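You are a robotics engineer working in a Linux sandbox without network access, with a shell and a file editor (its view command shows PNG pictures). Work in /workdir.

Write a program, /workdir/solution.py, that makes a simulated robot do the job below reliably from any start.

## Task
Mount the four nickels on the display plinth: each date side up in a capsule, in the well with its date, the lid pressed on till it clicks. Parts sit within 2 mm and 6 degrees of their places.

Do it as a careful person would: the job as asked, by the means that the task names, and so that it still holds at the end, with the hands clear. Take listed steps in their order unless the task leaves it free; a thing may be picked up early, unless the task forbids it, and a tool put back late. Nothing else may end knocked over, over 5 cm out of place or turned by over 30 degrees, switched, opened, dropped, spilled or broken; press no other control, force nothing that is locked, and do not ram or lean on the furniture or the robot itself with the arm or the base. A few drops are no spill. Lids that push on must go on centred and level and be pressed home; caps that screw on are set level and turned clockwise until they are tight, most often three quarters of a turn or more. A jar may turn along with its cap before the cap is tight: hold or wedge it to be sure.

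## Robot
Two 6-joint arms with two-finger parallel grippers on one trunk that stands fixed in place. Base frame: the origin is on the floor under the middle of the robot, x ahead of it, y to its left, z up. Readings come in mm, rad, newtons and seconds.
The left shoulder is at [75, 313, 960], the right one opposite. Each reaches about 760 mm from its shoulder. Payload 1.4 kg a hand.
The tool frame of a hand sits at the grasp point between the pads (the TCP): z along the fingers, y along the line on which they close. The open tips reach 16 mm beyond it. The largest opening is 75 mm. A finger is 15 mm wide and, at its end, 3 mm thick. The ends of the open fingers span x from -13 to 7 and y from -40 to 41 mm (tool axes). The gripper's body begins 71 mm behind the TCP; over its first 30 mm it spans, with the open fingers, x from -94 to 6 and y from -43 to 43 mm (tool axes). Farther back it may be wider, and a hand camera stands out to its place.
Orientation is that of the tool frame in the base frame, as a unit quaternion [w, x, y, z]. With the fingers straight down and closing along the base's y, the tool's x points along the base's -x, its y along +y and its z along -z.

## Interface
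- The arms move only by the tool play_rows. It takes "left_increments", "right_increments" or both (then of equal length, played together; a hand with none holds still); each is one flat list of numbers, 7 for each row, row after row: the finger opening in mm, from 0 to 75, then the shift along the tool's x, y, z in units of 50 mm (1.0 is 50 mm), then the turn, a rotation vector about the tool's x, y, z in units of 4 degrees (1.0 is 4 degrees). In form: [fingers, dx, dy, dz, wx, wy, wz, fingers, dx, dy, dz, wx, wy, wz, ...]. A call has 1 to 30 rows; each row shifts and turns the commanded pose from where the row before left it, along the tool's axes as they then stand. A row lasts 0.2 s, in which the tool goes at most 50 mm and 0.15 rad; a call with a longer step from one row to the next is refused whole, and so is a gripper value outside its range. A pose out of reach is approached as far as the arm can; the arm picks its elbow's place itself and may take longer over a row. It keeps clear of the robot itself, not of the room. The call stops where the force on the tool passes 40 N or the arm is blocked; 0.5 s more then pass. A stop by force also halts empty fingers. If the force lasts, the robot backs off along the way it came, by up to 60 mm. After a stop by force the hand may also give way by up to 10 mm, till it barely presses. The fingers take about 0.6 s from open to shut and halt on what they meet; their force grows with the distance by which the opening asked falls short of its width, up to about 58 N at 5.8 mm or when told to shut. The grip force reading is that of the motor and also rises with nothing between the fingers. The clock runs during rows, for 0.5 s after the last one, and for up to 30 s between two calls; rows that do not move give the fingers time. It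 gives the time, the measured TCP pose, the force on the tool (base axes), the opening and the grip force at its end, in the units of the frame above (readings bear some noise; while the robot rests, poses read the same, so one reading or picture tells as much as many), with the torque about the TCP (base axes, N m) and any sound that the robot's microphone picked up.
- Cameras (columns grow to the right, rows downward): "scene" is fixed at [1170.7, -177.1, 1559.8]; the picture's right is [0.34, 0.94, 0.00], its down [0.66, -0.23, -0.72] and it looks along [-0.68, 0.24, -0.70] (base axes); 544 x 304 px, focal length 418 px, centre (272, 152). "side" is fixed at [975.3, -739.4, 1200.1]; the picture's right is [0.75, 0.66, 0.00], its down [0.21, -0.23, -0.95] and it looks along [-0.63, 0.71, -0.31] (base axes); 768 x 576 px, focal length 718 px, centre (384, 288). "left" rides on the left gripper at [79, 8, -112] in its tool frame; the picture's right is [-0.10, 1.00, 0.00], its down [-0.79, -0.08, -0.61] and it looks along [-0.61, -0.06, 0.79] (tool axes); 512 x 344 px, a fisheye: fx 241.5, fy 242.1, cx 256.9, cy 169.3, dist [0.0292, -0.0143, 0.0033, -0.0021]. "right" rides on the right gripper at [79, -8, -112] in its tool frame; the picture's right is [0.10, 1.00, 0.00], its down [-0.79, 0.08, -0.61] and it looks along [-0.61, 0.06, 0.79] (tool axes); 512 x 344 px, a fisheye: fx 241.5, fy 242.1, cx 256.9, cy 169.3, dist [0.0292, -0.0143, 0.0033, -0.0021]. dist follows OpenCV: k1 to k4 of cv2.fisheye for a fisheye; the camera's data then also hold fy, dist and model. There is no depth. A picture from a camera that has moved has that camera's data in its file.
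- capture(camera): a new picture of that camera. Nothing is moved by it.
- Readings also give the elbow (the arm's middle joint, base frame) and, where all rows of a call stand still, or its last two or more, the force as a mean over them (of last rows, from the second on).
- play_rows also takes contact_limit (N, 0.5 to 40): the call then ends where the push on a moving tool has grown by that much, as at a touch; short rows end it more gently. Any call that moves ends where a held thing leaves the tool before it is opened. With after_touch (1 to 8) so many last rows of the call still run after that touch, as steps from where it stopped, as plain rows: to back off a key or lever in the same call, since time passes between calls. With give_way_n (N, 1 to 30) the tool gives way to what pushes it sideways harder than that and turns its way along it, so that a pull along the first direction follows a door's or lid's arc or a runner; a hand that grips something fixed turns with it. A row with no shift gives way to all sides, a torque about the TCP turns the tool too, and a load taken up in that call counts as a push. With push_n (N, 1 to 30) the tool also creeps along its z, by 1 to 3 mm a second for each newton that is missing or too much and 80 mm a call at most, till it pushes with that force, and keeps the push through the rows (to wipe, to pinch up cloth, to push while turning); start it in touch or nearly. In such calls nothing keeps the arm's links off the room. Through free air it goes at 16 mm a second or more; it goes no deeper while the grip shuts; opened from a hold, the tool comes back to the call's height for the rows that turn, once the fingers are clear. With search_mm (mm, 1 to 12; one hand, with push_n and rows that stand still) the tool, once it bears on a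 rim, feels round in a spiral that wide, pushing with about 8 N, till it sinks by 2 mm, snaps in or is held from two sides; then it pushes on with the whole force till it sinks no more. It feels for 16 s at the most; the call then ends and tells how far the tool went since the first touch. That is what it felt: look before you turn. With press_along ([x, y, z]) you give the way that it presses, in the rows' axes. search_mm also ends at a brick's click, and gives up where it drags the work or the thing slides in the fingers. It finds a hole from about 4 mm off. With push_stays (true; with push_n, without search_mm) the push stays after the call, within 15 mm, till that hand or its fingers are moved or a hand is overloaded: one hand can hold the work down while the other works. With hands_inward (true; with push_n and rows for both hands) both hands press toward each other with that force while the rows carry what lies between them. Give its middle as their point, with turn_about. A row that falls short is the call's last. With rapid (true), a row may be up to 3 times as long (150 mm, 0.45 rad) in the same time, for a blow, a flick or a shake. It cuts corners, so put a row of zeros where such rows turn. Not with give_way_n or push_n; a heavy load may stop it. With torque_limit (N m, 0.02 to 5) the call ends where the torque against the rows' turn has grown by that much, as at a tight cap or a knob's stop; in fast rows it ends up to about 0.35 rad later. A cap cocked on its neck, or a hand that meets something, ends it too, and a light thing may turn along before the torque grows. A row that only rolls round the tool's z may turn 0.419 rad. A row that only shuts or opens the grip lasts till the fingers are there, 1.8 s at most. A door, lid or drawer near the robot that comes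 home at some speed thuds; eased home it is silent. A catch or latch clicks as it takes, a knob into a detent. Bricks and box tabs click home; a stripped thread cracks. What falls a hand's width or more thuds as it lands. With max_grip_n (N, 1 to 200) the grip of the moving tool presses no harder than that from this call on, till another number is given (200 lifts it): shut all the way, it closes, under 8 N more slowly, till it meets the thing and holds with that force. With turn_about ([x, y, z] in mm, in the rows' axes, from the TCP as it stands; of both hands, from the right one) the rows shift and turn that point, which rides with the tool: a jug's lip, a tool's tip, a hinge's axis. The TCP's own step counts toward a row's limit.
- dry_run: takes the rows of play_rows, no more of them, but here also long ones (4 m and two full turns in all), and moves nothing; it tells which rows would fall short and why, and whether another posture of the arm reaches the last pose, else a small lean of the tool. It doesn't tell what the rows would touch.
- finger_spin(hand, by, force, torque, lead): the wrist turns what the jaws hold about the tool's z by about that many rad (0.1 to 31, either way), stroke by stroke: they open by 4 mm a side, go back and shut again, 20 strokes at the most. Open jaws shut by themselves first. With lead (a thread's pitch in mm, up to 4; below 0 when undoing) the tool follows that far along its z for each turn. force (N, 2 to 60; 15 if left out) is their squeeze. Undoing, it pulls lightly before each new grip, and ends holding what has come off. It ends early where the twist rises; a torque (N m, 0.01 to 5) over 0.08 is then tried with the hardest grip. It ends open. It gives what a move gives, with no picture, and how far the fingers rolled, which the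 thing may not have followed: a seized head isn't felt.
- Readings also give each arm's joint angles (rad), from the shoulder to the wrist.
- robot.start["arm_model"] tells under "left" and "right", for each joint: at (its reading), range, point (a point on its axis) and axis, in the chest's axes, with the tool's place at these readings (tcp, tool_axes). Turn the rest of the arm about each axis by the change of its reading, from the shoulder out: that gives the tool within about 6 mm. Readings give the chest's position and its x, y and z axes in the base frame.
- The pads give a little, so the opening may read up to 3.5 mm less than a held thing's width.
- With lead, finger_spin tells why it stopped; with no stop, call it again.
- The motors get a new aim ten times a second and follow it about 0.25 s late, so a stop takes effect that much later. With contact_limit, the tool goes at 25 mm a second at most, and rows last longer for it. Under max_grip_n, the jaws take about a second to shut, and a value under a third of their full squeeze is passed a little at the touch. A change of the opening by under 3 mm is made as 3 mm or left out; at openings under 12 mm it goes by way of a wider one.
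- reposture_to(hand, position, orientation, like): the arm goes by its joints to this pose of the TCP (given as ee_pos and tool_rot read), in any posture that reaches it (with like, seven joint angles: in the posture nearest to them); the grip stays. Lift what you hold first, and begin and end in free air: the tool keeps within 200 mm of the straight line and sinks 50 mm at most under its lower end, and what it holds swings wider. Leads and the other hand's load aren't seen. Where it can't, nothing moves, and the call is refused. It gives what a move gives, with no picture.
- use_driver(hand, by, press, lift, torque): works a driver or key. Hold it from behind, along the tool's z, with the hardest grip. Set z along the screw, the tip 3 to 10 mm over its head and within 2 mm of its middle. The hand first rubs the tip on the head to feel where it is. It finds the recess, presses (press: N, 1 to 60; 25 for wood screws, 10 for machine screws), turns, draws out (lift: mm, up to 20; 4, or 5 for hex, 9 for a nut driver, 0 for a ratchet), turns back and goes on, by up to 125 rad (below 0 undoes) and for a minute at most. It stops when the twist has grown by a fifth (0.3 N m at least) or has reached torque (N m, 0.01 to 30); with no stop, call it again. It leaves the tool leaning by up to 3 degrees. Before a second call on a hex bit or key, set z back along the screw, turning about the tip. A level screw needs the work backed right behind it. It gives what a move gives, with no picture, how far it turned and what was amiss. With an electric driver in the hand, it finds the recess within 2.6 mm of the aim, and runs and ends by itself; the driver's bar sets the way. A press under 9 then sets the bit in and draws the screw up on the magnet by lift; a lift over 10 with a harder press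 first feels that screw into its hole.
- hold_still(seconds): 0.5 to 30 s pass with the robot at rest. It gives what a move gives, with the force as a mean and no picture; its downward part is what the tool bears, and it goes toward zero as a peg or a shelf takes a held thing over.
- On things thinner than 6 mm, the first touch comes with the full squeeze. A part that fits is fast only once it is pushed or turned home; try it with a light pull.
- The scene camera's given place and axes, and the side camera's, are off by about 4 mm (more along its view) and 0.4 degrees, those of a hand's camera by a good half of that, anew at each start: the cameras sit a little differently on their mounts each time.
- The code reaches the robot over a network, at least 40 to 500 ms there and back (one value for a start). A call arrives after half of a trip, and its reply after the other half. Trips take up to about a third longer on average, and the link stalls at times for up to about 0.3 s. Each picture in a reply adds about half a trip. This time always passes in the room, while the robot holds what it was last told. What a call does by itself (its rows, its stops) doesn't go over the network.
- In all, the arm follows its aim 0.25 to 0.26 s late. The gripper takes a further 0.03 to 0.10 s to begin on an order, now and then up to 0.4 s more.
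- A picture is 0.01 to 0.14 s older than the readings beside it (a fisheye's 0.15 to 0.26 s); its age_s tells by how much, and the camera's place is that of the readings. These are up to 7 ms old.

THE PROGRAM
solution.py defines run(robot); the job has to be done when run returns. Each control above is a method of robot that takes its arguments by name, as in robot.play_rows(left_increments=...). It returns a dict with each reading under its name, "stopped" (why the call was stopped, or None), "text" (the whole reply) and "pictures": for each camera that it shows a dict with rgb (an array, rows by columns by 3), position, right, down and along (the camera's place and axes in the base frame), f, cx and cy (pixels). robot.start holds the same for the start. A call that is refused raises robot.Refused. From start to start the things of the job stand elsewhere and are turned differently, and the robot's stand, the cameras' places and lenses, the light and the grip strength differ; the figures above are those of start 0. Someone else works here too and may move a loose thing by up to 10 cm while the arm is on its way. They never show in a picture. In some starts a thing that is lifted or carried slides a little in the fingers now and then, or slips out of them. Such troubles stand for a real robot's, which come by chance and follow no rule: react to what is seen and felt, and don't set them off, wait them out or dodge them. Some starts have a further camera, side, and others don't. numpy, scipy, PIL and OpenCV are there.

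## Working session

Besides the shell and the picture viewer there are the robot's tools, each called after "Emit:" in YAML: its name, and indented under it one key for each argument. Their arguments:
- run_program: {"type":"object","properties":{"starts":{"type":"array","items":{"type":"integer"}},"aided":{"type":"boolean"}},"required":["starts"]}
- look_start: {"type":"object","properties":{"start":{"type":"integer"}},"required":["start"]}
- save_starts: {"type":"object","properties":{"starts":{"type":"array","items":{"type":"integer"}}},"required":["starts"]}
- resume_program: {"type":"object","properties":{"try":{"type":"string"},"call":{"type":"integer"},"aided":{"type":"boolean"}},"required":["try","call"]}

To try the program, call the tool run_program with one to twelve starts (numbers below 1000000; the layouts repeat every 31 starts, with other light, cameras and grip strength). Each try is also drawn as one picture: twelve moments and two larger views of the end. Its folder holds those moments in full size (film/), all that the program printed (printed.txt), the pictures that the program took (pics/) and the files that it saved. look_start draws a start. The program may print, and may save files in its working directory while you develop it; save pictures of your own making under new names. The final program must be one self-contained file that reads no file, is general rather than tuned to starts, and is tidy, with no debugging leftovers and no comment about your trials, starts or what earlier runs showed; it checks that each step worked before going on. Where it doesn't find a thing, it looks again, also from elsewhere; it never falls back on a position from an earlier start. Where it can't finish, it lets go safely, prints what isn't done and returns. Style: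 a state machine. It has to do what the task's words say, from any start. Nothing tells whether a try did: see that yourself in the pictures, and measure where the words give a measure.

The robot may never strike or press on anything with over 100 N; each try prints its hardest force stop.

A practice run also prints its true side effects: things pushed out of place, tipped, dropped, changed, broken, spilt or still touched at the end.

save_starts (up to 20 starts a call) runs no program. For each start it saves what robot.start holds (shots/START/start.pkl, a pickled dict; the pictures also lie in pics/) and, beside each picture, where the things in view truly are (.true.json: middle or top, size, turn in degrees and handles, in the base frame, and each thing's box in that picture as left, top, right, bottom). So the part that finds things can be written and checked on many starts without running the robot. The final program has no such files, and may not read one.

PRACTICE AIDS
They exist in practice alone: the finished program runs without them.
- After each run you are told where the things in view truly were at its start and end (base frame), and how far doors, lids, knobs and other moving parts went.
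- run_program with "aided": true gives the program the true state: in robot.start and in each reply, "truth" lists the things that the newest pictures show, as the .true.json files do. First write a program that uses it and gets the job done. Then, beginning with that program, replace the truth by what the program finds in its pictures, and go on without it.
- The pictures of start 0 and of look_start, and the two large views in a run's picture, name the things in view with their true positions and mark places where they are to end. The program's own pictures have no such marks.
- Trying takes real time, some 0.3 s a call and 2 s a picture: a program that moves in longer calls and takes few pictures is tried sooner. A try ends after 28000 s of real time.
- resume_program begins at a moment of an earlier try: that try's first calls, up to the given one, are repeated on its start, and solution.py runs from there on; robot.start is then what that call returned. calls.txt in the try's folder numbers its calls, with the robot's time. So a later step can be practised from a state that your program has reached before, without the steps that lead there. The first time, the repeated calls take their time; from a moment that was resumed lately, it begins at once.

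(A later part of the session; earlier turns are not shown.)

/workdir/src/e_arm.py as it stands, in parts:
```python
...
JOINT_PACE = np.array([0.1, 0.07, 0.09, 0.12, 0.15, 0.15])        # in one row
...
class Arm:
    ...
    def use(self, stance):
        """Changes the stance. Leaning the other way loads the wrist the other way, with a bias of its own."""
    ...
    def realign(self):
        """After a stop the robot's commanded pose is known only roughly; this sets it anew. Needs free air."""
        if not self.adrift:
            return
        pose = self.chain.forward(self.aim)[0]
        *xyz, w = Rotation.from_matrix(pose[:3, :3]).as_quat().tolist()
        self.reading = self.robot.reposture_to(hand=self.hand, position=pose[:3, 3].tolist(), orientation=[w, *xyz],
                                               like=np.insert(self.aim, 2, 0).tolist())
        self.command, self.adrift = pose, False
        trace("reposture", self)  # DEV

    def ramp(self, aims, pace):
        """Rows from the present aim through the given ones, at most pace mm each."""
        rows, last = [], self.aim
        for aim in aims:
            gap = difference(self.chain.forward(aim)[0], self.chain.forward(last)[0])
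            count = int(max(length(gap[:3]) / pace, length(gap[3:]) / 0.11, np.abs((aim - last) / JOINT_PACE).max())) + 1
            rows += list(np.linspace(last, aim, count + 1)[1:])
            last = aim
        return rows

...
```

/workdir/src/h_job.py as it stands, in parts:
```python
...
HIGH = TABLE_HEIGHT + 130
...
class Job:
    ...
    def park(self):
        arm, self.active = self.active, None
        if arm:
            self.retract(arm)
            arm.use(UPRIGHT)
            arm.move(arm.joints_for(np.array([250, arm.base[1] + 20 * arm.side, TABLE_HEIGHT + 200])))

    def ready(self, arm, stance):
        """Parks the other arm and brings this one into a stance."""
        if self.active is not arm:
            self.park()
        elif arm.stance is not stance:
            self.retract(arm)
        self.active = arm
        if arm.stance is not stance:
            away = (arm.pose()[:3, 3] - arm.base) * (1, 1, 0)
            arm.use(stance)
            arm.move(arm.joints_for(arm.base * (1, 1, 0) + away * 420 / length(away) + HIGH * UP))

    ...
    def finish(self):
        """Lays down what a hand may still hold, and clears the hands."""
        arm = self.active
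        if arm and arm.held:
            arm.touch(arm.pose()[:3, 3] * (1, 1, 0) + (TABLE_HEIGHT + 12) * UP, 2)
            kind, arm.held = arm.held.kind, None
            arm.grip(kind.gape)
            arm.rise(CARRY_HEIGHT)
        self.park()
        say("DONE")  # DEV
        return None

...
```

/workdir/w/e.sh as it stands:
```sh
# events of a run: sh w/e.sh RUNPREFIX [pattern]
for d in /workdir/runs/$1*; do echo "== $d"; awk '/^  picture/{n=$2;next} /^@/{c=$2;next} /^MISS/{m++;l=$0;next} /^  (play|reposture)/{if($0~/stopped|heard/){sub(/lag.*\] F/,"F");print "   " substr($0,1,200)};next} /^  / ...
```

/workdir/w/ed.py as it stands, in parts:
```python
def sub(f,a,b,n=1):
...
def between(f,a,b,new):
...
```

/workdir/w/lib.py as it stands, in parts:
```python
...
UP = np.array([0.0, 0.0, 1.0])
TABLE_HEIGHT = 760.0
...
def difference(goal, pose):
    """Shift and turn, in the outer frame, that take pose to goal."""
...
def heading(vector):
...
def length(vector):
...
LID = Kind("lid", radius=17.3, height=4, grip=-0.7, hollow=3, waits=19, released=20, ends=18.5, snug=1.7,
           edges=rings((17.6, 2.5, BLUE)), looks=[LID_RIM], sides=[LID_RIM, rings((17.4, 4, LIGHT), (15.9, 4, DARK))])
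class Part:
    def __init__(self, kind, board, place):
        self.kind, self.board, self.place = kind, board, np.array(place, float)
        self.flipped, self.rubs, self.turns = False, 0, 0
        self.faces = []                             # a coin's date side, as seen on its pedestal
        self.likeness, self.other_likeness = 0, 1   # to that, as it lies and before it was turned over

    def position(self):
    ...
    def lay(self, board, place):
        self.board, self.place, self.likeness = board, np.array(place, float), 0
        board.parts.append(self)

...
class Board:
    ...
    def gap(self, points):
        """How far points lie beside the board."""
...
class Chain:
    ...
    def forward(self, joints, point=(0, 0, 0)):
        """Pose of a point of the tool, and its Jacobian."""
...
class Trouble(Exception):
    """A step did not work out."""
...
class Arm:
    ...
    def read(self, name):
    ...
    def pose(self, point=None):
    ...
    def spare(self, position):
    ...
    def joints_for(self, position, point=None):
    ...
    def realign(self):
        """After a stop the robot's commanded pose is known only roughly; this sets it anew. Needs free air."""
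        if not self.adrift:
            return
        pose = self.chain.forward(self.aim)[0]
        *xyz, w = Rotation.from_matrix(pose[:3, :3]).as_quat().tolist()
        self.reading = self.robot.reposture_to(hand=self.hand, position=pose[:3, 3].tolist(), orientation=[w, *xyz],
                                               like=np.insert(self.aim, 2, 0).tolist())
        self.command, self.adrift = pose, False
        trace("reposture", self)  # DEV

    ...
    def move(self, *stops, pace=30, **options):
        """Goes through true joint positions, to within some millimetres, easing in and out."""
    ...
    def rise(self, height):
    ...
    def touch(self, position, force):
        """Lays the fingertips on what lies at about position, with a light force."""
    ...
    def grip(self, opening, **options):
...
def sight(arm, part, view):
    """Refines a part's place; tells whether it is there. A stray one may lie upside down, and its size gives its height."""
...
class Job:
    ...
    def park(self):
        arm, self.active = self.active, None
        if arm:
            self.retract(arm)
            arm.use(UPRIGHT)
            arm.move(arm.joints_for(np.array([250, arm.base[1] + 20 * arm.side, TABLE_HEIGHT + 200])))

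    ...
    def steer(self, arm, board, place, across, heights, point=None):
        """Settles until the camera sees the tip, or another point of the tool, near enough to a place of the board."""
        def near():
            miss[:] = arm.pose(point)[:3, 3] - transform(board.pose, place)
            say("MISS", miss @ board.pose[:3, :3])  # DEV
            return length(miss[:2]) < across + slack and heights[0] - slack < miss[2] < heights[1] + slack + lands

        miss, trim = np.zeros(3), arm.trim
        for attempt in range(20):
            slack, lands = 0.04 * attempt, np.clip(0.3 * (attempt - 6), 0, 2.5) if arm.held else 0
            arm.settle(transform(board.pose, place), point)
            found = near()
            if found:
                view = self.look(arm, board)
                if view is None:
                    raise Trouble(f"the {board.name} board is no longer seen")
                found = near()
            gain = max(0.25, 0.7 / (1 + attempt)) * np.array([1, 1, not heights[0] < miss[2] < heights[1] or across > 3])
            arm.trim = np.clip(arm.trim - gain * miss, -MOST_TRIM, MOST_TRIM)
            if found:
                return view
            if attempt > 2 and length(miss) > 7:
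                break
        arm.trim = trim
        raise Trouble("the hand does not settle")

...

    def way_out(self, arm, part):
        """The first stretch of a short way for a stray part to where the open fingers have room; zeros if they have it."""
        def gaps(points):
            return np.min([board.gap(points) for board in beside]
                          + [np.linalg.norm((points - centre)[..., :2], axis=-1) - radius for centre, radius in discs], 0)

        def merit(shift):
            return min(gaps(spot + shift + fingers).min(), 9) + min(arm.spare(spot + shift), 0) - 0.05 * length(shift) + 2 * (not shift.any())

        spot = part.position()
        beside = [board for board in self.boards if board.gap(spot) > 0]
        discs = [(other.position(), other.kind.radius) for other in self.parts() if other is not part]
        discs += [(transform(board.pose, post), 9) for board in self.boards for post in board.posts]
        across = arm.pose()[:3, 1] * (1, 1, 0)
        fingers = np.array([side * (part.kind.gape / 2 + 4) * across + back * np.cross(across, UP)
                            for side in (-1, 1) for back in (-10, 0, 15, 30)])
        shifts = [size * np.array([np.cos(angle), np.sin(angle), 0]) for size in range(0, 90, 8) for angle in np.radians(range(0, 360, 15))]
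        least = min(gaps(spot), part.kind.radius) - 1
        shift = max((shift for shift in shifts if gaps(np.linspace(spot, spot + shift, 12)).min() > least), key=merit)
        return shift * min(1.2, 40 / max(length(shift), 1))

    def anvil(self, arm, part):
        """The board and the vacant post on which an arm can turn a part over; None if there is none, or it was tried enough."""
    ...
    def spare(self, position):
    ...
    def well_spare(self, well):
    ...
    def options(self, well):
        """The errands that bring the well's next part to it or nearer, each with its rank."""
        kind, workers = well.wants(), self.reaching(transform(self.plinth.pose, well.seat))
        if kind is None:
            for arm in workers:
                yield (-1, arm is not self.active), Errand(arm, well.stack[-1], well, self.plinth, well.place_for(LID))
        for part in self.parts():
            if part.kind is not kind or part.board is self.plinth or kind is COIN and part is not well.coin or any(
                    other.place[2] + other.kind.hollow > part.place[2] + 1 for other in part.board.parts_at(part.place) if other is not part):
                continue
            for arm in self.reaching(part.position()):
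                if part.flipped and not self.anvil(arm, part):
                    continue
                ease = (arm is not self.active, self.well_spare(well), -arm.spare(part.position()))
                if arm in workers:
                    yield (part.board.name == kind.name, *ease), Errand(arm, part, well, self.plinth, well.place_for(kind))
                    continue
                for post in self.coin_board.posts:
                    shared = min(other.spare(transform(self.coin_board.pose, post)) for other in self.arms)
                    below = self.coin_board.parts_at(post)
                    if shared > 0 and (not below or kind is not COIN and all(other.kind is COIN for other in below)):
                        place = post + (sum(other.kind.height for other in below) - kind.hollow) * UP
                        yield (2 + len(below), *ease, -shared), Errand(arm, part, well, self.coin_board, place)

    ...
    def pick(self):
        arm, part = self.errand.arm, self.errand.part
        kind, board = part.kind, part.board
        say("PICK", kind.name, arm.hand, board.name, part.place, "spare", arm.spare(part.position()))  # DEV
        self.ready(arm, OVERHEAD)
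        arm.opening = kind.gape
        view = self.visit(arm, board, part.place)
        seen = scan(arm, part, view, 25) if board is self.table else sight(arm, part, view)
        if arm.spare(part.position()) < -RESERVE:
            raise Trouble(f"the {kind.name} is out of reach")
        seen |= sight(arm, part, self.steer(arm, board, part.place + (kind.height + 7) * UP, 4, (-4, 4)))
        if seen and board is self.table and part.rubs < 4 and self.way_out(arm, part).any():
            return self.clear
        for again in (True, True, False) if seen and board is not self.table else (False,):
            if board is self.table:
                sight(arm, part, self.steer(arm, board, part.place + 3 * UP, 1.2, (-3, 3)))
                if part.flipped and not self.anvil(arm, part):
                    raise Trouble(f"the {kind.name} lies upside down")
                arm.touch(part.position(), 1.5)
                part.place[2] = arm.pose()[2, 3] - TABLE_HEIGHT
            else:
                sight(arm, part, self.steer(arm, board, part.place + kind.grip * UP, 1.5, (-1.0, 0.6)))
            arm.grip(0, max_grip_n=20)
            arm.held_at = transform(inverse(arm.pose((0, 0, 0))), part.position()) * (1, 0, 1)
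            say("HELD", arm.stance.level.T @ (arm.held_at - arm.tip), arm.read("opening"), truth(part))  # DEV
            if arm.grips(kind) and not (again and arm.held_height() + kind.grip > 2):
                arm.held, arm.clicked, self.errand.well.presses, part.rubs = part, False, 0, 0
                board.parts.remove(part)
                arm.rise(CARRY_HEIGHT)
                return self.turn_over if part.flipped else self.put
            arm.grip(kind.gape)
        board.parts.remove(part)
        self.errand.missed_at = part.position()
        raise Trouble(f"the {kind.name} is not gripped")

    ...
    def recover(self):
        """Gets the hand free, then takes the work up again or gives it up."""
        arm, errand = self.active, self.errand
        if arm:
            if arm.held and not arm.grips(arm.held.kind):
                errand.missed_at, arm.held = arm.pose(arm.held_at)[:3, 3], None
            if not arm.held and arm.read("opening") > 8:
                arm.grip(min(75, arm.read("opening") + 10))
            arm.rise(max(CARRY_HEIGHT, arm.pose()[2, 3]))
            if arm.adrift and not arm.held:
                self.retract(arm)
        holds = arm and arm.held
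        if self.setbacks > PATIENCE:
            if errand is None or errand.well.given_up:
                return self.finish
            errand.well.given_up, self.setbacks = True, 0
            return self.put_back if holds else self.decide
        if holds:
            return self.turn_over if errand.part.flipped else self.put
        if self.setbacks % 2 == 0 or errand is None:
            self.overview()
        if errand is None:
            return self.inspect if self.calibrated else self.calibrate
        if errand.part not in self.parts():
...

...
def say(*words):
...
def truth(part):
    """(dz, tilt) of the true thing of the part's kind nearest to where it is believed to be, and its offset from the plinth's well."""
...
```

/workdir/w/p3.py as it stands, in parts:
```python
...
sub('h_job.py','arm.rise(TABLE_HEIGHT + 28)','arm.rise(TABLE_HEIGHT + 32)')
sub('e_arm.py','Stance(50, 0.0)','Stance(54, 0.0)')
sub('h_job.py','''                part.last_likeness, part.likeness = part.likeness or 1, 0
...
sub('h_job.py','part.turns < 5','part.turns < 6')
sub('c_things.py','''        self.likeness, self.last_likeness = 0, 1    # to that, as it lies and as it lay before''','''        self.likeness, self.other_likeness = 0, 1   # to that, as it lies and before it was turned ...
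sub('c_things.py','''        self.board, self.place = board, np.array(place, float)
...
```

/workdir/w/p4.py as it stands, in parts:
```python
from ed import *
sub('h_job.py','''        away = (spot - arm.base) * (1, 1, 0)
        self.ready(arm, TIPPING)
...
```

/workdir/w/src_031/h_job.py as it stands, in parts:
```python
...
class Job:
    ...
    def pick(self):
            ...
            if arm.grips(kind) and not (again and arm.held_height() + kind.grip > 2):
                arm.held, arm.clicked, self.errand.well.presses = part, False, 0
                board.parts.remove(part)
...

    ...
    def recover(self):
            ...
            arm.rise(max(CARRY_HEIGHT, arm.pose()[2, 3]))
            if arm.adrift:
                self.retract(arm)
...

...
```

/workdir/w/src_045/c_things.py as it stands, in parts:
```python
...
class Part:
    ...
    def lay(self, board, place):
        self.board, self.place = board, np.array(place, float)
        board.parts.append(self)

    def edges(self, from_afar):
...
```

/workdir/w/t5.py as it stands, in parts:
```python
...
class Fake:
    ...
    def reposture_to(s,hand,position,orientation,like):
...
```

```bash
cd /workdir/w; cat > p5.py <<'E'
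from ed import *
sub('h_job.py','arm.move(arm.joints_for(np.array([250, arm.base[1] + 20 * arm.side, TABLE_HEIGHT + 200])))',
 'arm.move(arm.joints_for(np.array([250, arm.base[1] + 150 * arm.side, TABLE_HEIGHT + 205])))')
sub('h_job.py','''        arm.trim = trim
        raise Trouble("the hand does not settle")''','''        arm.trim, arm.adrift = trim, True
        raise Trouble("the hand does not settle")''')
sub('h_job.py','if arm.adrift and not arm.held:','if arm.adrift:')
sub('e_arm.py','''"""After a stop the robot's commanded pose is known only roughly; this sets it anew. Needs free air."""''',
 '''"""Sets the robot's commanded pose anew, which is in doubt after a stop or a row that fell short. Needs free air."""''')
sub('h_job.py','''        shift = max((shift for shift in shifts if gaps(np.linspace(spot, spot + shift, 12)).min() > least), key=merit)
''','''        if self.plinth not in beside:
            shifts = [shift for shift in shifts if not self.plinth.gap(spot + shift * (1.2 + 10 / max(length(shift), 1)))]
        shift = max((shift for shift in shifts if gaps(np.linspace(spot, spot + shift, 12)).min() > least), key=merit)
''')
sub('c_things.py','''        self.board, self.place, self.likeness = board, np.array(place, float), 0
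''','''        self.board, self.place = board, np.array(place, float)
        self.rubs = self.likeness = 0
''')
sub('c_things.py','self.flipped, self.rubs, self.turns = False, 0, 0','self.flipped, self.picks, self.rubs, self.turns = False, 0, 0, 0')
sub('h_job.py','arm.held, arm.clicked, self.errand.well.presses, part.rubs = part, False, 0, 0','arm.held, arm.clicked, self.errand.well.presses = part, False, 0')
between('h_job.py','''                sight(arm, part, self.steer(arm, board, part.place + 3 * UP''','''            else:
                sight(arm, part, self.steer(arm, board, part.place + kind.grip''','''                self.straddle(arm, part)
                if part.flipped and not self.anvil(arm, part):
                    raise Trouble(f"the {kind.name} lies upside down")
''')
sub('h_job.py','''    def way_out(self''','''    def straddle(self, arm, part):
        """Sets the open fingertips down around a stray part. Which way up a lid lies is felt by the height of its middle."""
        middle = None
        if part.kind is LID:
            arm.grip(3)
            arm.touch(part.position() - 2 * UP, 1.5)
            middle = arm.read("ee_pos")[2]
            arm.rise(arm.pose()[2, 3] + 12)
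            arm.grip(LID.gape)
        sight(arm, part, self.steer(arm, self.table, part.place + 3 * UP, 1.2, (-3, 3)))
        arm.touch(part.position() - (0 if middle is None else 2) * UP, 1.5)
        part.place[2] = arm.pose()[2, 3] - TABLE_HEIGHT
        if middle is not None:
            say("FELT", middle - arm.read("ee_pos")[2], part.flipped, truth(part))  # DEV
            part.flipped = middle - arm.read("ee_pos")[2] < 2.1

    def way_out(self''')
sub('h_job.py','''        kind, board = part.kind, part.board
        say("PICK"''','''        kind, board = part.kind, part.board
        part.picks += 1
        say("PICK"''')
sub('h_job.py','''                ease = (arm is not self.active, self.well_spare(well), -arm.spare(part.position()))
                if arm in workers:
                    yield (part.board.name == kind.name, *ease)''','''                ease = (arm is not self.active, self.well_spare(well), -arm.spare(part.position()))
                if arm in workers:
                    yield (9 if part.picks > 9 else part.board.name == kind.name, *ease)''')
E
python p5.py; cat > hook.py <<'E'
MAXT=30
def stop(job,state): return False
import lib
DONE=[]
def _inject(job):
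    e=job.errand;p=e.part
    if e.board is job.plinth and p not in DONE and sum(q.kind is p.kind for q in DONE)<{'coin':1,'lid':3,'capsule':0}[p.kind.name]:
        DONE.append(p);p.flipped=True;p.likeness=1;job.setbacks-=1
        raise Trouble("flip")
    return 0
lib.inject=_inject
E
cd ..; sh w/mk.sh
```

```text
(no output)
```

Emit:
run_program:
  starts: [513,518,525]
  aided: true

```text
start 513: the program ran to its end; ended at 1896 s after 881 calls; force stops 0; side effects: none; picture: runs/052_start513/film.png
truly, at the start (base frame, mm): display plinth middle [559.0, 115.0, 769.0], turned -97.0 degrees; coin capsule middle [481.0, 336.0, 780.0], turned -99.0 degrees; old nickel middle [446.0, 141.0, 780.0], turned -122.0 degrees; coin capsule middle [473.0, 281.0, 780.0], turned -99.0 degrees; dark war nickel middle [443.0, 41.0, 780.0], turned -97.0 degrees; coin capsule middle [540.0, 327.0, 780.0], turned -99.0 degrees; shiny nickel middle [448.0, 191.0, 780.0], turned -72.0 degrees; coin capsule middle [532.0, 272.0, 780.0], turned -99.0 degrees; modern nickel middle [444.0, 91.0, 780.0], turned -47.0 degrees; capsule lid middle [464.0, -110.0, 781.0], turned -55.0 degrees; capsule lid middle [495.0, -156.0, 781.0], turned -55.0 degrees; capsule lid middle [513.0, -75.0, 781.0], turned -55.0 degrees; capsule lid middle [545.0, -121.0, 781.0], turned -55.0 degrees; capsule board middle [506.0, 304.0, 768.0], turned -99.0 degrees; lid board middle [504.0, -116.0, 771.0], turned -55.0 degrees
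truly, at the end (base frame, mm): display plinth middle [559.0, 115.0, 769.0], turned -97.0 degrees; coin capsule middle [569.0, 89.0, 778.0], turned -124.0 degrees; old nickel middle [581.0, 188.0, 779.0], turned -109.0 degrees; coin capsule middle [563.0, 39.0, 778.0], turned -121.0 degrees; dark war nickel middle [575.0, 139.0, 779.0], turned -83.0 degrees; coin capsule middle [581.0, 188.0, 778.0], turned -113.0 degrees; shiny nickel middle [569.0, 89.0, 779.0], turned -76.0 degrees; coin capsule middle [575.0, 139.0, 778.0], turned -119.0 degrees; modern nickel middle [563.0, 40.0, 779.0], turned -47.0 degrees; capsule lid middle [563.0, 39.0, 781.0], turned -42.0 degrees; capsule lid middle [569.0, 89.0, 781.0], turned -16.0 degrees; capsule lid middle [575.0, 139.0, 781.0], turned -26.0 degrees; capsule lid middle [581.0, 188.0, 781.0], turned -11.0 degrees; capsule board middle [506.0, 304.0, 768.0], turned -99.0 degrees; find board middle [433.0, 116.0, 769.0], turned -92.0 degrees
truly, parts that move: scale tare button slides from 0 (shut) to 2 (open) mm: -0 at the start, -0 to -0 on the way, -0 at the end; coin case lid turns from 0 (shut) to 105 (open) degrees: -0 at the start, -0 to -0 on the way, -0 at the end; scale power button slides from 0 (shut) to 2 (open) mm: -0 at the start, -0 to -0 on the way, -0 at the end
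put flip
put flip
put flip
put flip
All four nickels are mounted.

start 518: the program ran to its end; ended at 517 s after 279 calls; force stops 0; side effects: none; picture: runs/052_start518/film.png
truly, at the start (base frame, mm): display plinth middle [464.0, 5.0, 769.0], turned -101.0 degrees; coin capsule middle [381.0, 225.0, 780.0], turned -77.0 degrees; old nickel middle [325.0, 48.0, 780.0], turned -125.0 degrees; coin capsule middle [394.0, 170.0, 780.0], turned -77.0 degrees; dark war nickel middle [317.0, -52.0, 780.0], turned -100.0 degrees; coin capsule middle [440.0, 238.0, 780.0], turned -77.0 degrees; shiny nickel middle [329.0, 98.0, 780.0], turned -75.0 degrees; coin capsule middle [452.0, 184.0, 780.0], turned -77.0 degrees; modern nickel middle [321.0, -2.0, 780.0], turned -50.0 degrees; capsule lid middle [427.0, -179.0, 781.0], turned -88.0 degrees; capsule lid middle [429.0, -235.0, 781.0], turned -88.0 degrees; capsule lid middle [487.0, -178.0, 781.0], turned -88.0 degrees; capsule lid middle [489.0, -234.0, 781.0], turned -88.0 degrees; find board middle [311.0, 24.0, 769.0], turned -95.0 degrees; capsule board middle [417.0, 204.0, 768.0], turned -77.0 degrees; lid board middle [458.0, -206.0, 771.0], turned -88.0 degrees
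truly, at the end (base frame, mm): display plinth middle [464.0, 5.0, 769.0], turned -101.0 degrees; coin capsule middle [480.0, 28.0, 778.0], turned -91.0 degrees; old nickel middle [325.0, 48.0, 780.0], turned -125.0 degrees; coin capsule middle [394.0, 170.0, 780.0], turned -77.0 degrees; dark war nickel middle [307.0, -52.0, 777.0], turned 75.0 degrees; coin capsule middle [440.0, 238.0, 780.0], turned -77.0 degrees; shiny nickel middle [329.0, 98.0, 780.0], turned -75.0 degrees; coin capsule middle [452.0, 184.0, 780.0], turned -77.0 degrees; modern nickel middle [321.0, -2.0, 780.0], turned -50.0 degrees; capsule lid middle [427.0, -179.0, 781.0], turned -88.0 degrees; capsule lid middle [429.0, -235.0, 781.0], turned -88.0 degrees; capsule lid middle [487.0, -178.0, 781.0], turned -88.0 degrees; capsule lid middle [489.0, -234.0, 781.0], turned -88.0 degrees; find board middle [311.0, 24.0, 769.0], turned -95.0 degrees; lid board middle [458.0, -206.0, 771.0], turned -88.0 degrees; capsule board middle [417.0, 204.0, 768.0], turned -77.0 degrees
truly, parts that move: coin case lid turns from 0 (shut) to 105 (open) degrees: -0 at the start, -0 to -0 on the way, -0 at the end; scale power button slides from 0 (shut) to 2 (open) mm: -0 at the start, -0 to -0 on the way, -0 at the end; scale tare button slides from 0 (shut) to 2 (open) mm: -0 at the start, -0 to -0 on the way, -0 at the end
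put flip
seek row 3 steps farther than a row can; nothing moved
turn_over stopped in row 11 (left hand): the held thing left the tool;
recover row 3 steps farther than a row can; nothing moved
pick the hand does not settle
recover row 3 steps farther than a row can; nothing moved
pick the hand does not settle
recover it found no way there; nothing moved
pick the hand does not settle
pick the hand does not settle
recover it found no way there; nothing moved
recover stopped in row 3 (right hand): the arm was blocked (arm near
recover stopped in row 7 (right hand): the arm was blocked (arm near
recover it found no way there; nothing moved
recover it found no way there; nothing moved
recover it found no way there; nothing moved
recover it found no way there; nothing moved
recover it found no way there; nothing moved
recover it found no way there; nothing moved
recover it found no way there; nothing moved
recover it found no way there; nothing moved
recover it found no way there; nothing moved
recover it found no way there; nothing moved
Not done: well 1 has no capsule.
Not done: well 2 has no coin.
Not done: well 3 has no capsule.
Not done: well 4 has no capsule.

start 525: the program ran to its end; ended at 1894 s after 927 calls; force stops 0; side effects: none; picture: runs/052_start525/film.png
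truly, at the start (base frame, mm): display plinth middle [526.0, 9.0, 769.0], turned -109.0 degrees; coin capsule middle [418.0, 254.0, 780.0], turned -93.0 degrees; old nickel middle [414.0, 34.0, 780.0], turned -119.0 degrees; coin capsule middle [415.0, 198.0, 780.0], turned -93.0 degrees; dark war nickel middle [417.0, -66.0, 780.0], turned -94.0 degrees; coin capsule middle [478.0, 250.0, 780.0], turned -93.0 degrees; shiny nickel middle [413.0, 84.0, 780.0], turned -69.0 degrees; coin capsule middle [475.0, 194.0, 780.0], turned -93.0 degrees; modern nickel middle [415.0, -16.0, 780.0], turned -44.0 degrees; capsule lid middle [465.0, -186.0, 781.0], turned -82.0 degrees; capsule lid middle [473.0, -242.0, 781.0], turned -82.0 degrees; capsule lid middle [524.0, -178.0, 781.0], turned -82.0 degrees; capsule lid middle [533.0, -233.0, 781.0], turned -82.0 degrees; capsule board middle [447.0, 224.0, 768.0], turned -93.0 degrees; find board middle [403.0, 9.0, 769.0], turned -89.0 degrees; lid board middle [499.0, -210.0, 771.0], turned -82.0 degrees
truly, at the end (base frame, mm): display plinth middle [540.0, -36.0, 769.0], turned -88.0 degrees; coin capsule middle [549.0, 41.0, 778.0], turned -113.0 degrees; old nickel middle [549.0, 41.0, 779.0], turned -123.0 degrees; coin capsule middle [551.0, -9.0, 778.0], turned -123.0 degrees; dark war nickel middle [551.0, -10.0, 779.0], turned -92.0 degrees; coin capsule middle [553.0, -59.0, 778.0], turned -124.0 degrees; shiny nickel middle [554.0, -60.0, 779.0], turned -77.0 degrees; coin capsule middle [555.0, -109.0, 778.0], turned -138.0 degrees; modern nickel middle [555.0, -109.0, 779.0], turned -60.0 degrees; capsule lid middle [549.0, 41.0, 781.0], turned -32.0 degrees; capsule lid middle [551.0, -9.0, 781.0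], turned -62.0 degrees; capsule lid middle [555.0, -109.0, 781.0], turned -74.0 degrees; capsule lid middle [553.0, -59.0, 781.0], turned -62.0 degrees; capsule board middle [447.0, 224.0, 768.0], turned -93.0 degrees; lid board middle [499.0, -210.0, 771.0], turned -82.0 degrees
truly, parts that move: scale tare button slides from 0 (shut) to 2 (open) mm: -0 at the start, -0 to -0 on the way, -0 at the end; coin case lid turns from 0 (shut) to 105 (open) degrees: -0 at the start, -0 to -0 on the way, -0 at the end; scale power button slides from 0 (shut) to 2 (open) mm: -0 at the start, -0 to -0 on the way, -0 at the end; small loupe lens turns from 0 (shut) to -170 (open) degrees: -0 at the start, -0 to -0 on the way, -0 at the end
put flip
put flip
put flip
put flip
turn_over the coin board is no longer seen
All four nickels are mounted.
```

```bash
cd /workdir; python w/ev.py 052; sh w/e.sh 052 "FELT" | sed 's/truth capsule lid//' | awk '{printf "%s %s t%s | ",$3,$4,$NF}'; echo; awk '/^@ [0-9]* turn_over/{n++} n>=1' runs/052_start518/out.txt | grep -a "play\|@\|repos\|TROUBLE\|FREE\|FOUND\|PICK" | sed 's/  */ /g;s/F \[.*\] op/op/' | grep -a -n -B9 -A4 -m2 "row 3 steps" | cut -c1-130
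```

```text
052_start513 12 ['old', 'dar', 'shi', 'mod'] max off 1.5 []
052_start518 1 ['-', '-', '-', '-'] max off 0.9 []
052_start525 12 ['old', 'dar', 'shi', 'mod'] max off 1.7 []
  t/workdir/runs/052_start513 | 0.7 False t180 | 3.9 False t0 | 1.4 False t180 | 3.9 False t0 | 1.1 False t180 | 3.9 False t0 |   t/workdir/runs/052_start518 |   t/workdir/runs/052_start525 | 1.2 True t180 | 4.0 False t0 | 1.3 True t180 | 4.4 False t0 | 1.5 True t180 | 4.3 False t0 | 
24-@ 102 seek
25- play l 199.5 tip [262.86 -88.76 824.43] lag [ 1.2 -13.9 5. -8.1 2.1 2.1] op 32.3 0.1 
26- play l 203.0 tip [262.79 -87.62 909.02] lag [ 1.2 0.8 -2.9 -0.9 -0.2 -1.9] op 32.3 0.1 
27- play l 207.9 tip [250.23 445.12 963.83] lag [-17. 3.8 -9.9 -0.9 -4.7 -16.9] op 32.3 0.1 
28- play l 213.8 tip [393.46 554.83 893.27] lag [ 4.9 7. 8.8 -13.6 12.1 -10. ] op 32.3 0.1 
29- play l 220.6 tip [407.96 40.54 851.02] lag [ 7.1 7.1 -5.4 6.5 6.9 4. ] op 75.0 0.1 
30- play l 223.0 tip [319.71 -48.86 852.34] lag [ 2.2 12.3 -8.1 -1.8 2.6 -3.1] op 75.0 0.0 
31- play l 225.1 tip [319.9 -47.62 853.9 ] lag [-0.3 3.4 -3.7 0.5 -1.7 -3. ] op 75.0 0.0 
32- play l 228.0 tip [319.44 -46.01 907.51] lag [-0.2 -3.9 -3.4 -1.7 -1.7 -2. ] op 75.0 0.0 
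33:TROUBLE seek row 3 steps farther than a row can; nothing moved
34-@ 113 recover
35-@ 113 seek
36- play l 230.3 tip [315.98 -34.24 888.54] lag [ -1.4 -13.6 15. -12.2 -1.5 -2. ] op 75.0 0.0 
37- play l 232.5 tip [353.26 -27.72 852.6 ] lag [ -7.1 12.7 -10.7 4.5 -1.5 -2.9] op 75.0 0.1 
--
55-TROUBLE turn_over stopped in row 11 (left hand): the held thing left the tool; the commanded pose is now the measured one
56-@ 138 recover
57- play l 274.3 tip [312.85 -60.19 805.75] lag [-1.6 -0. 0. 0. -0.1 -0. ] op 18.6 0.1 
58- play l 276.0 tip [312.66 -59.74 809.06] lag [-0.7 -3.1 0.9 -1.8 -1.9 0. ] op 18.6 0.2 
59- play l 277.7 tip [311.8 -57.04 822.16] lag [ -0.3 -19.4 -0.8 0. -2.2 2. ] op 18.6 0.1 
60- play l 281.3 tip [312.47 -55.43 909.15] lag [ 2.6 -0.4 -2.4 -0.9 -0.5 -2. ] op 18.6 0.1 
61- reposture l 282.2 tip [311.48 -56.13 909.09] lag [-0.8 -0.9 -2.4 -0.7 -2.2 -2.9] op 18.6 0.0 
62- play l 283.9 tip [312.16 -56.09 909.26] lag [ 0.8 -3. 4.8 -3.9 -1.9 -1.9] op 18.6 0.0 
63- play l 285.6 tip [312.33 -55.92 909.25] lag [-0.3 -2.7 0.4 -0. -2. -2. ] op 18.6 0.0 
64:TROUBLE recover row 3 steps farther than a row can; nothing moved
65-@ 146 recover
66-@ 146 seek
67- play l 288.0 tip [307.19 -41.01 887.33] lag [ -0.4 -14.3 10.8 -5.3 -0.3 -0. ] op 18.6 0.0 
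68- play l 290.5 tip [357.75 -0.25 851.99] lag [-7.6 1.4 4.6 -0.9 -2.1 -4.9] op 75.0 0.0 
```

```bash
cd /workdir/w; cat > p6.py <<'E'
from ed import *
sub('e_arm.py','''            gap = difference(self.chain.forward(aim)[0], self.chain.forward(last)[0])
            count = int(max(length(gap[:3]) / pace, length(gap[3:]) / 0.11, np.abs((aim - last) / JOINT_PACE).max())) + 1
''','''            ways = np.array([self.chain.forward(joints)[1] @ (aim - last) for joints in np.linspace(last, aim, 3)])
            shift, turn = np.linalg.norm(ways.reshape(3, 2, 3), axis=2).max(0)
            count = int(max(shift / pace, turn / 0.12, np.abs((aim - last) / JOINT_PACE).max())) + 1
''')
sub('e_arm.py','''        self.reading = self.robot.reposture_to(hand=self.hand, position=pose[:3, 3].tolist(), orientation=[w, *xyz],
                                               like=np.insert(self.aim, 2, 0).tolist())
''','''        try:
            self.reading = self.robot.reposture_to(hand=self.hand, position=pose[:3, 3].tolist(), orientation=[w, *xyz],
                                                   like=np.insert(self.aim, 2, 0).tolist())
        except self.robot.Refused:
            return
''')
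sub('h_job.py','''        arm, self.active = self.active, None
        if arm:
''','''        arm = self.active
        if arm:
''')
sub('h_job.py','''TABLE_HEIGHT + 205])))
''','''TABLE_HEIGHT + 205])))
        self.active = None
''')
sub('h_job.py','''            away = (arm.pose()[:3, 3] - arm.base) * (1, 1, 0)
            arm.use(stance)
            arm.move(arm.joints_for(arm.base * (1, 1, 0) + away * 420 / length(away) + HIGH * UP))''','''            angle = arm.side * min(arm.side * heading(arm.pose()[:3, 3] - arm.base), 0.1)
            arm.use(stance)
            arm.move(arm.joints_for(np.r_[arm.base[:2] + 420 * np.array([np.cos(angle), np.sin(angle)]), HIGH]))''')
sub('h_job.py','< 2.1','< 2.7')
E
python p6.py; cd ..; awk '/^@ [0-9]* turn_over/{n++} n>=1' runs/052_start518/out.txt | grep -a "play\|@\|repos\|TROUBLE\|FREE\|FOUND\|PICK" | sed 's/  */ /g;s/F \[.*\] op/op/' | sed -n '40,56p;69,100p' | cut -c1-200; grep -a -B6 "no longer seen" runs/052_start525/out.txt | grep -av picture| cut -c1-150
```

```text
 play l 241.2 tip [413.62 54.72 844.87] lag [ -6. -17. 9.7 -8.7 5.4 -2.9] op 75.0 0.1 
 play l 246.1 tip [ 316.53 -181.78 854.95] lag [ 9.8 13.2 -5.9 5. 3.2 4. ] op 75.0 0.1 
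 play l 249.0 tip [ 311.68 -121.94 843.08] lag [ -6.2 -17.5 4.8 -1.4 1.6 -0. ] op 75.0 0.1 
FOUND [ 305.83 -166.17 3.66] truth dark war nickel [307.0, -160.0, 761.0] tilt 180
@ 127 pick
PICK coin left table [ 305.83 -166.17 3.66] spare 60.39
 play l 252.3 tip [ 305.92 -165.08 814.59] lag [ 1.8 16.2 -10.7 0.6 3.6 -1.9] op 38.1 0.1 
 play l 256.2 tip [ 304.53 -166.78 767.63] lag [-0.5 0.2 1.2 -6.6 3.2 2.1] op 33.0 0.0 
 play l 259.7 tip [ 305.56 -166.79 760.45] lag [-0.2 3. -5.1 6.3 2.9 1.9] op 33.0 0.0 
 play l 263.0 tip [ 304.81 -164.86 760.96] lag [ 0.5 1.8 3.2 -10.6 4.9 0. ] op 33.0 0.1 
 play l 265.0 tip [ 303.83 -164.76 759.93] lag [ 0.9 22.6 13.4 1.8 -19.9 0.1] op 33.0 0.1 
 play l 266.9 tip [ 302.77 -166.5 759.83] lag [ -0.6 22.6 13.8 6.3 -15.2 -0. ] op 19.8 19.6 
 play l 270.0 tip [ 302.67 -164.65 808.13] lag [ 0.2 -1.1 -5.4 0.5 -1.9 0.1] op 19.8 19.4 
@ 137 turn_over
 play l 272.9 tip [313.4 -59.79 805.74] lag [ -4.8 -14.8 6.9 -3.4 -2. 0.1] op 8.2 0.1 stopped in row 11 (left hand): the held thing left the tool; the commanded pose is now the measured one stopped in
TROUBLE turn_over stopped in row 11 (left hand): the held thing left the tool; the commanded pose is now the measured one
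@ 138 recover
 play l 293.2 tip [405.41 7.73 853.34] lag [-5.8 9.3 -2.8 -2.2 -3.1 -2. ] op 75.0 0.1 
 play l 295.9 tip [417.69 61.76 845.15] lag [ -3.7 -15.5 6.1 -3.1 1.8 -2. ] op 75.0 0.0 
 play l 298.4 tip [416.9 60.53 843.1 ] lag [-1.8 -3.4 -1.8 -0.6 -2.9 -2. ] op 75.0 0.1 
 play l 301.5 tip [418.15 60.15 909.61] lag [ 1.1 -4.4 3.8 1.4 -1.7 2. ] op 75.0 0.0 
 play l 308.1 tip [252.14 452.55 962.9 ] lag [ -4.1 -14.1 6.4 6.1 -6.4 11.9] op 75.0 0.0 
 play r 313.6 tip [ 392.78 -560.43 892.74] lag [ 1. -1. 11.8 -2.8 -1.5 6.9] op 75.0 0.0 
 play r 319.5 tip [ 479.82 -191.13 850.7 ] lag [ 7.9 2.4 -5.5 7.5 8. -2.1] op 75.0 0.0 
 play r 321.8 tip [ 487.96 -201.08 861.41] lag [ 11.6 7.5 -11.3 16.1 16. -2.1] op 75.0 0.0 
 play r 324.5 tip [ 489.55 -204.51 908.88] lag [ 8.7 -7.5 6.3 -2.8 2. 2. ] op 75.0 0.0 
 play r 328.7 tip [ 254.58 -452.34 963.55] lag [ 7.5 -17.7 13.3 5.9 15.2 -2. ] op 75.0 0.0 
 play l 334.2 tip [385.86 560.19 893.13] lag [ 3.3 14. -3. -12.6 6.8 -5.1] op 75.0 0.1 
 play l 340.9 tip [406.42 34.92 852.67] lag [ 6.5 11.9 -6.2 1.5 5.1 2.1] op 75.0 0.0 
 play l 343.3 tip [316.92 -58.35 853. ] lag [ 6.1 10.6 -4. 0.5 2.5 0.2] op 75.0 0.1 
 play l 346.1 tip [ 311.01 -111.39 852.59] lag [ 4.5 12.2 -9.8 5.6 3.5 -3.1] op 75.0 0.0 
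FOUND [280.77 -70.8 3.64] truth dark war nickel [307.0, -52.0, 777.0] tilt 129
@ 169 pick
PICK coin left table [280.77 -70.8 3.64] spare 155.86
 play l 349.1 tip [280.09 -69.63 803.48] lag [ 0.7 -17.5 3.2 1.1 4.2 -2.1] op 32.3 0.0 
 play l 350.4 tip [280.13 -69.78 802.95] lag [ 1.1 74.4 30.4 -117.8 9.3 -2. ] op 32.0 0.1 left hand out of reach, approached as far as the arm can: row 1 (row 1: the arm would meet the robot's body; s
 play l 352.1 tip [281.84 -71.3 806.24] lag [ -3.6 93.3 33.2 -133. -9.5 -9. ] op 32.0 0.1 left hand out of reach, approached as far as the arm can: row 5 (row 5: the arm would meet the robot's body; s
 play l 355.5 tip [281.4 -72.88 808.43] lag [ -2.5 101.5 30.5 -126.6 -2.6 -9. ] op 32.0 0.1 
 play l 358.8 tip [281.4 -72.18 808.47] lag [ -1.1 100.6 34.7 -133.9 -0.6 -5. ] op 32.0 0.1 
TROUBLE pick the hand does not settle
@ 175 recover
 play l 359.9 tip [281. -72.46 808.41] lag [ -2.3 100.3 34.8 -133.8 -0.8 -5. ] op 41.9 0.1 
 play l 362.3 tip [281.7 -70.62 845.69] lag [ 2.5 69.7 58.5 -142.5 -0.8 -3. ] op 41.9 0.0 
 play l 364.2 tip [281.49 -70.01 880.25] lag [ -0.4 51.1 78.2 -143.3 -0.7 -2. ] op 41.9 0.1 
 play l 366.9 tip [282.58 -73.04 951.38] lag [ 0. 22.9 135.6 -157.3 -0.7 -2. ] op 41.9 0.0 
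 reposture l 367.9 tip [282.66 -71.59 918.02] lag [ 1.2 12.7 11.2 -7.9 -0.6 -3.1] op 41.9 0.2 
 play l 369.6 tip [282.35 -69.36 916.89] lag [ 0.5 9.6 -19.6 14.3 -0.9 -2. ] op 41.9 0.1 
 play l 371.3 tip [282.19 -69.93 911.35] lag [-1. 2.9 0.4 1. -0.4 -1.9] op 41.9 0.1 
TROUBLE recover row 3 steps farther than a row can; nothing moved
  play r 1401.1 tip [407.39  93.29 785.35] lag [-3.7 -1.4  1.4 -8.  -2.7 -1.9] F [0.6, 1.1, -0.9] op 34.3 16.5 
MISS [ 0.06 -2.65 -1.03]
  locate coin 29 0.97 [-0.12  0.93  0.21] [ 0.03 -0.05  0.2 ] [0.01 0.   0.   0.  ]
  locate coin 29 0.97 [-0. -0. -0.] [ 0.01 -0.03 -0.  ] [0. 0. 0. 0.]
  surprise [-0.77 -0.24 -0.16] [ 0.09  0.03 -0.43] False
TROUBLE turn_over the coin board is no longer seen
```

```bash
cd /workdir; ls; wc -l src/*.py; cat w/hook_plain.py; cat w/mk.sh; cat w/final.py; cat w/e.sh; cat w/f.sh
```

```text
pics
runs
shots
solution.py
src
start0
w
    58 src/a_geom.py
   162 src/b_vision.py
   112 src/c_things.py
    52 src/d_chain.py
   292 src/e_arm.py
   196 src/f_world.py
   153 src/g_plan.py
   791 src/h_job.py
   134 src/y_dev.py
    13 src/z_run.py
  1963 total
MAXT=14
def stop(job,state): return False
# dev build: sh w/mk.sh [checkpoint path]
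cd /workdir; sh w/build.sh; (echo "import sys; sys.path.insert(0,'/workdir/w')"; echo "from lib import *"; echo "RESUME='$1'"; cat w/drv.py) > solution.py
# builds the self-contained solution: python w/final.py [out]
import glob,sys,re
text=''.join(open(f).read() for f in sorted(glob.glob('/workdir/src/[a-xz]_*.py')))
text='\n'.join(l for l in text.split('\n') if not l.rstrip().endswith('# DEV'))
text=re.sub(r'\n\n\n(    [^\n])',r'\n\n\1',text)
text=re.sub(r'\n{4,}','\n\n\n',text)
open(sys.argv[1] if len(sys.argv)>1 else '/workdir/solution.py','w').write(text)
# events of a run: sh w/e.sh RUNPREFIX [pattern]
for d in /workdir/runs/$1*; do echo "== $d"; awk '/^  picture/{n=$2;next} /^@/{c=$2;next} /^MISS/{m++;l=$0;next} /^  (play|reposture)/{if($0~/stopped|heard/){sub(/lag.*\] F/,"F");print "   " substr($0,1,200)};next} /^  /{if($0~/^  (locate|sight|held|follow|calibrate|surprise|restless)/)next} {if(m){$0=$0 " (" m " " substr(l,5) ")"};m=0;gsub(/  +/," ");gsub(/\[ /,"[");print "@" c "/" n " " $0}' $d/out.txt | grep -a "${2:-.}" | cut -c1-220; done
sh /workdir/w/e.sh $1 | grep -av "DECIDE\|  scan\|PICK [a-z]* [a-z]* \(cap\|coin\|lid\)\|PUT\|DATES\|INJECT None\|dropped for\|HELD.*z 2[01].0 tilt 0\|heard: snap\|^@.* TOW [0-9]" | sed 's/truth/T/;s/ spare.*//;s/np.float64//g;s/\(\.[0-9]\)[0-9]*/\1/g;s/coin capsule/cap/;s/capsule lid/lid/' | cut -c1-${2:-130}
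```

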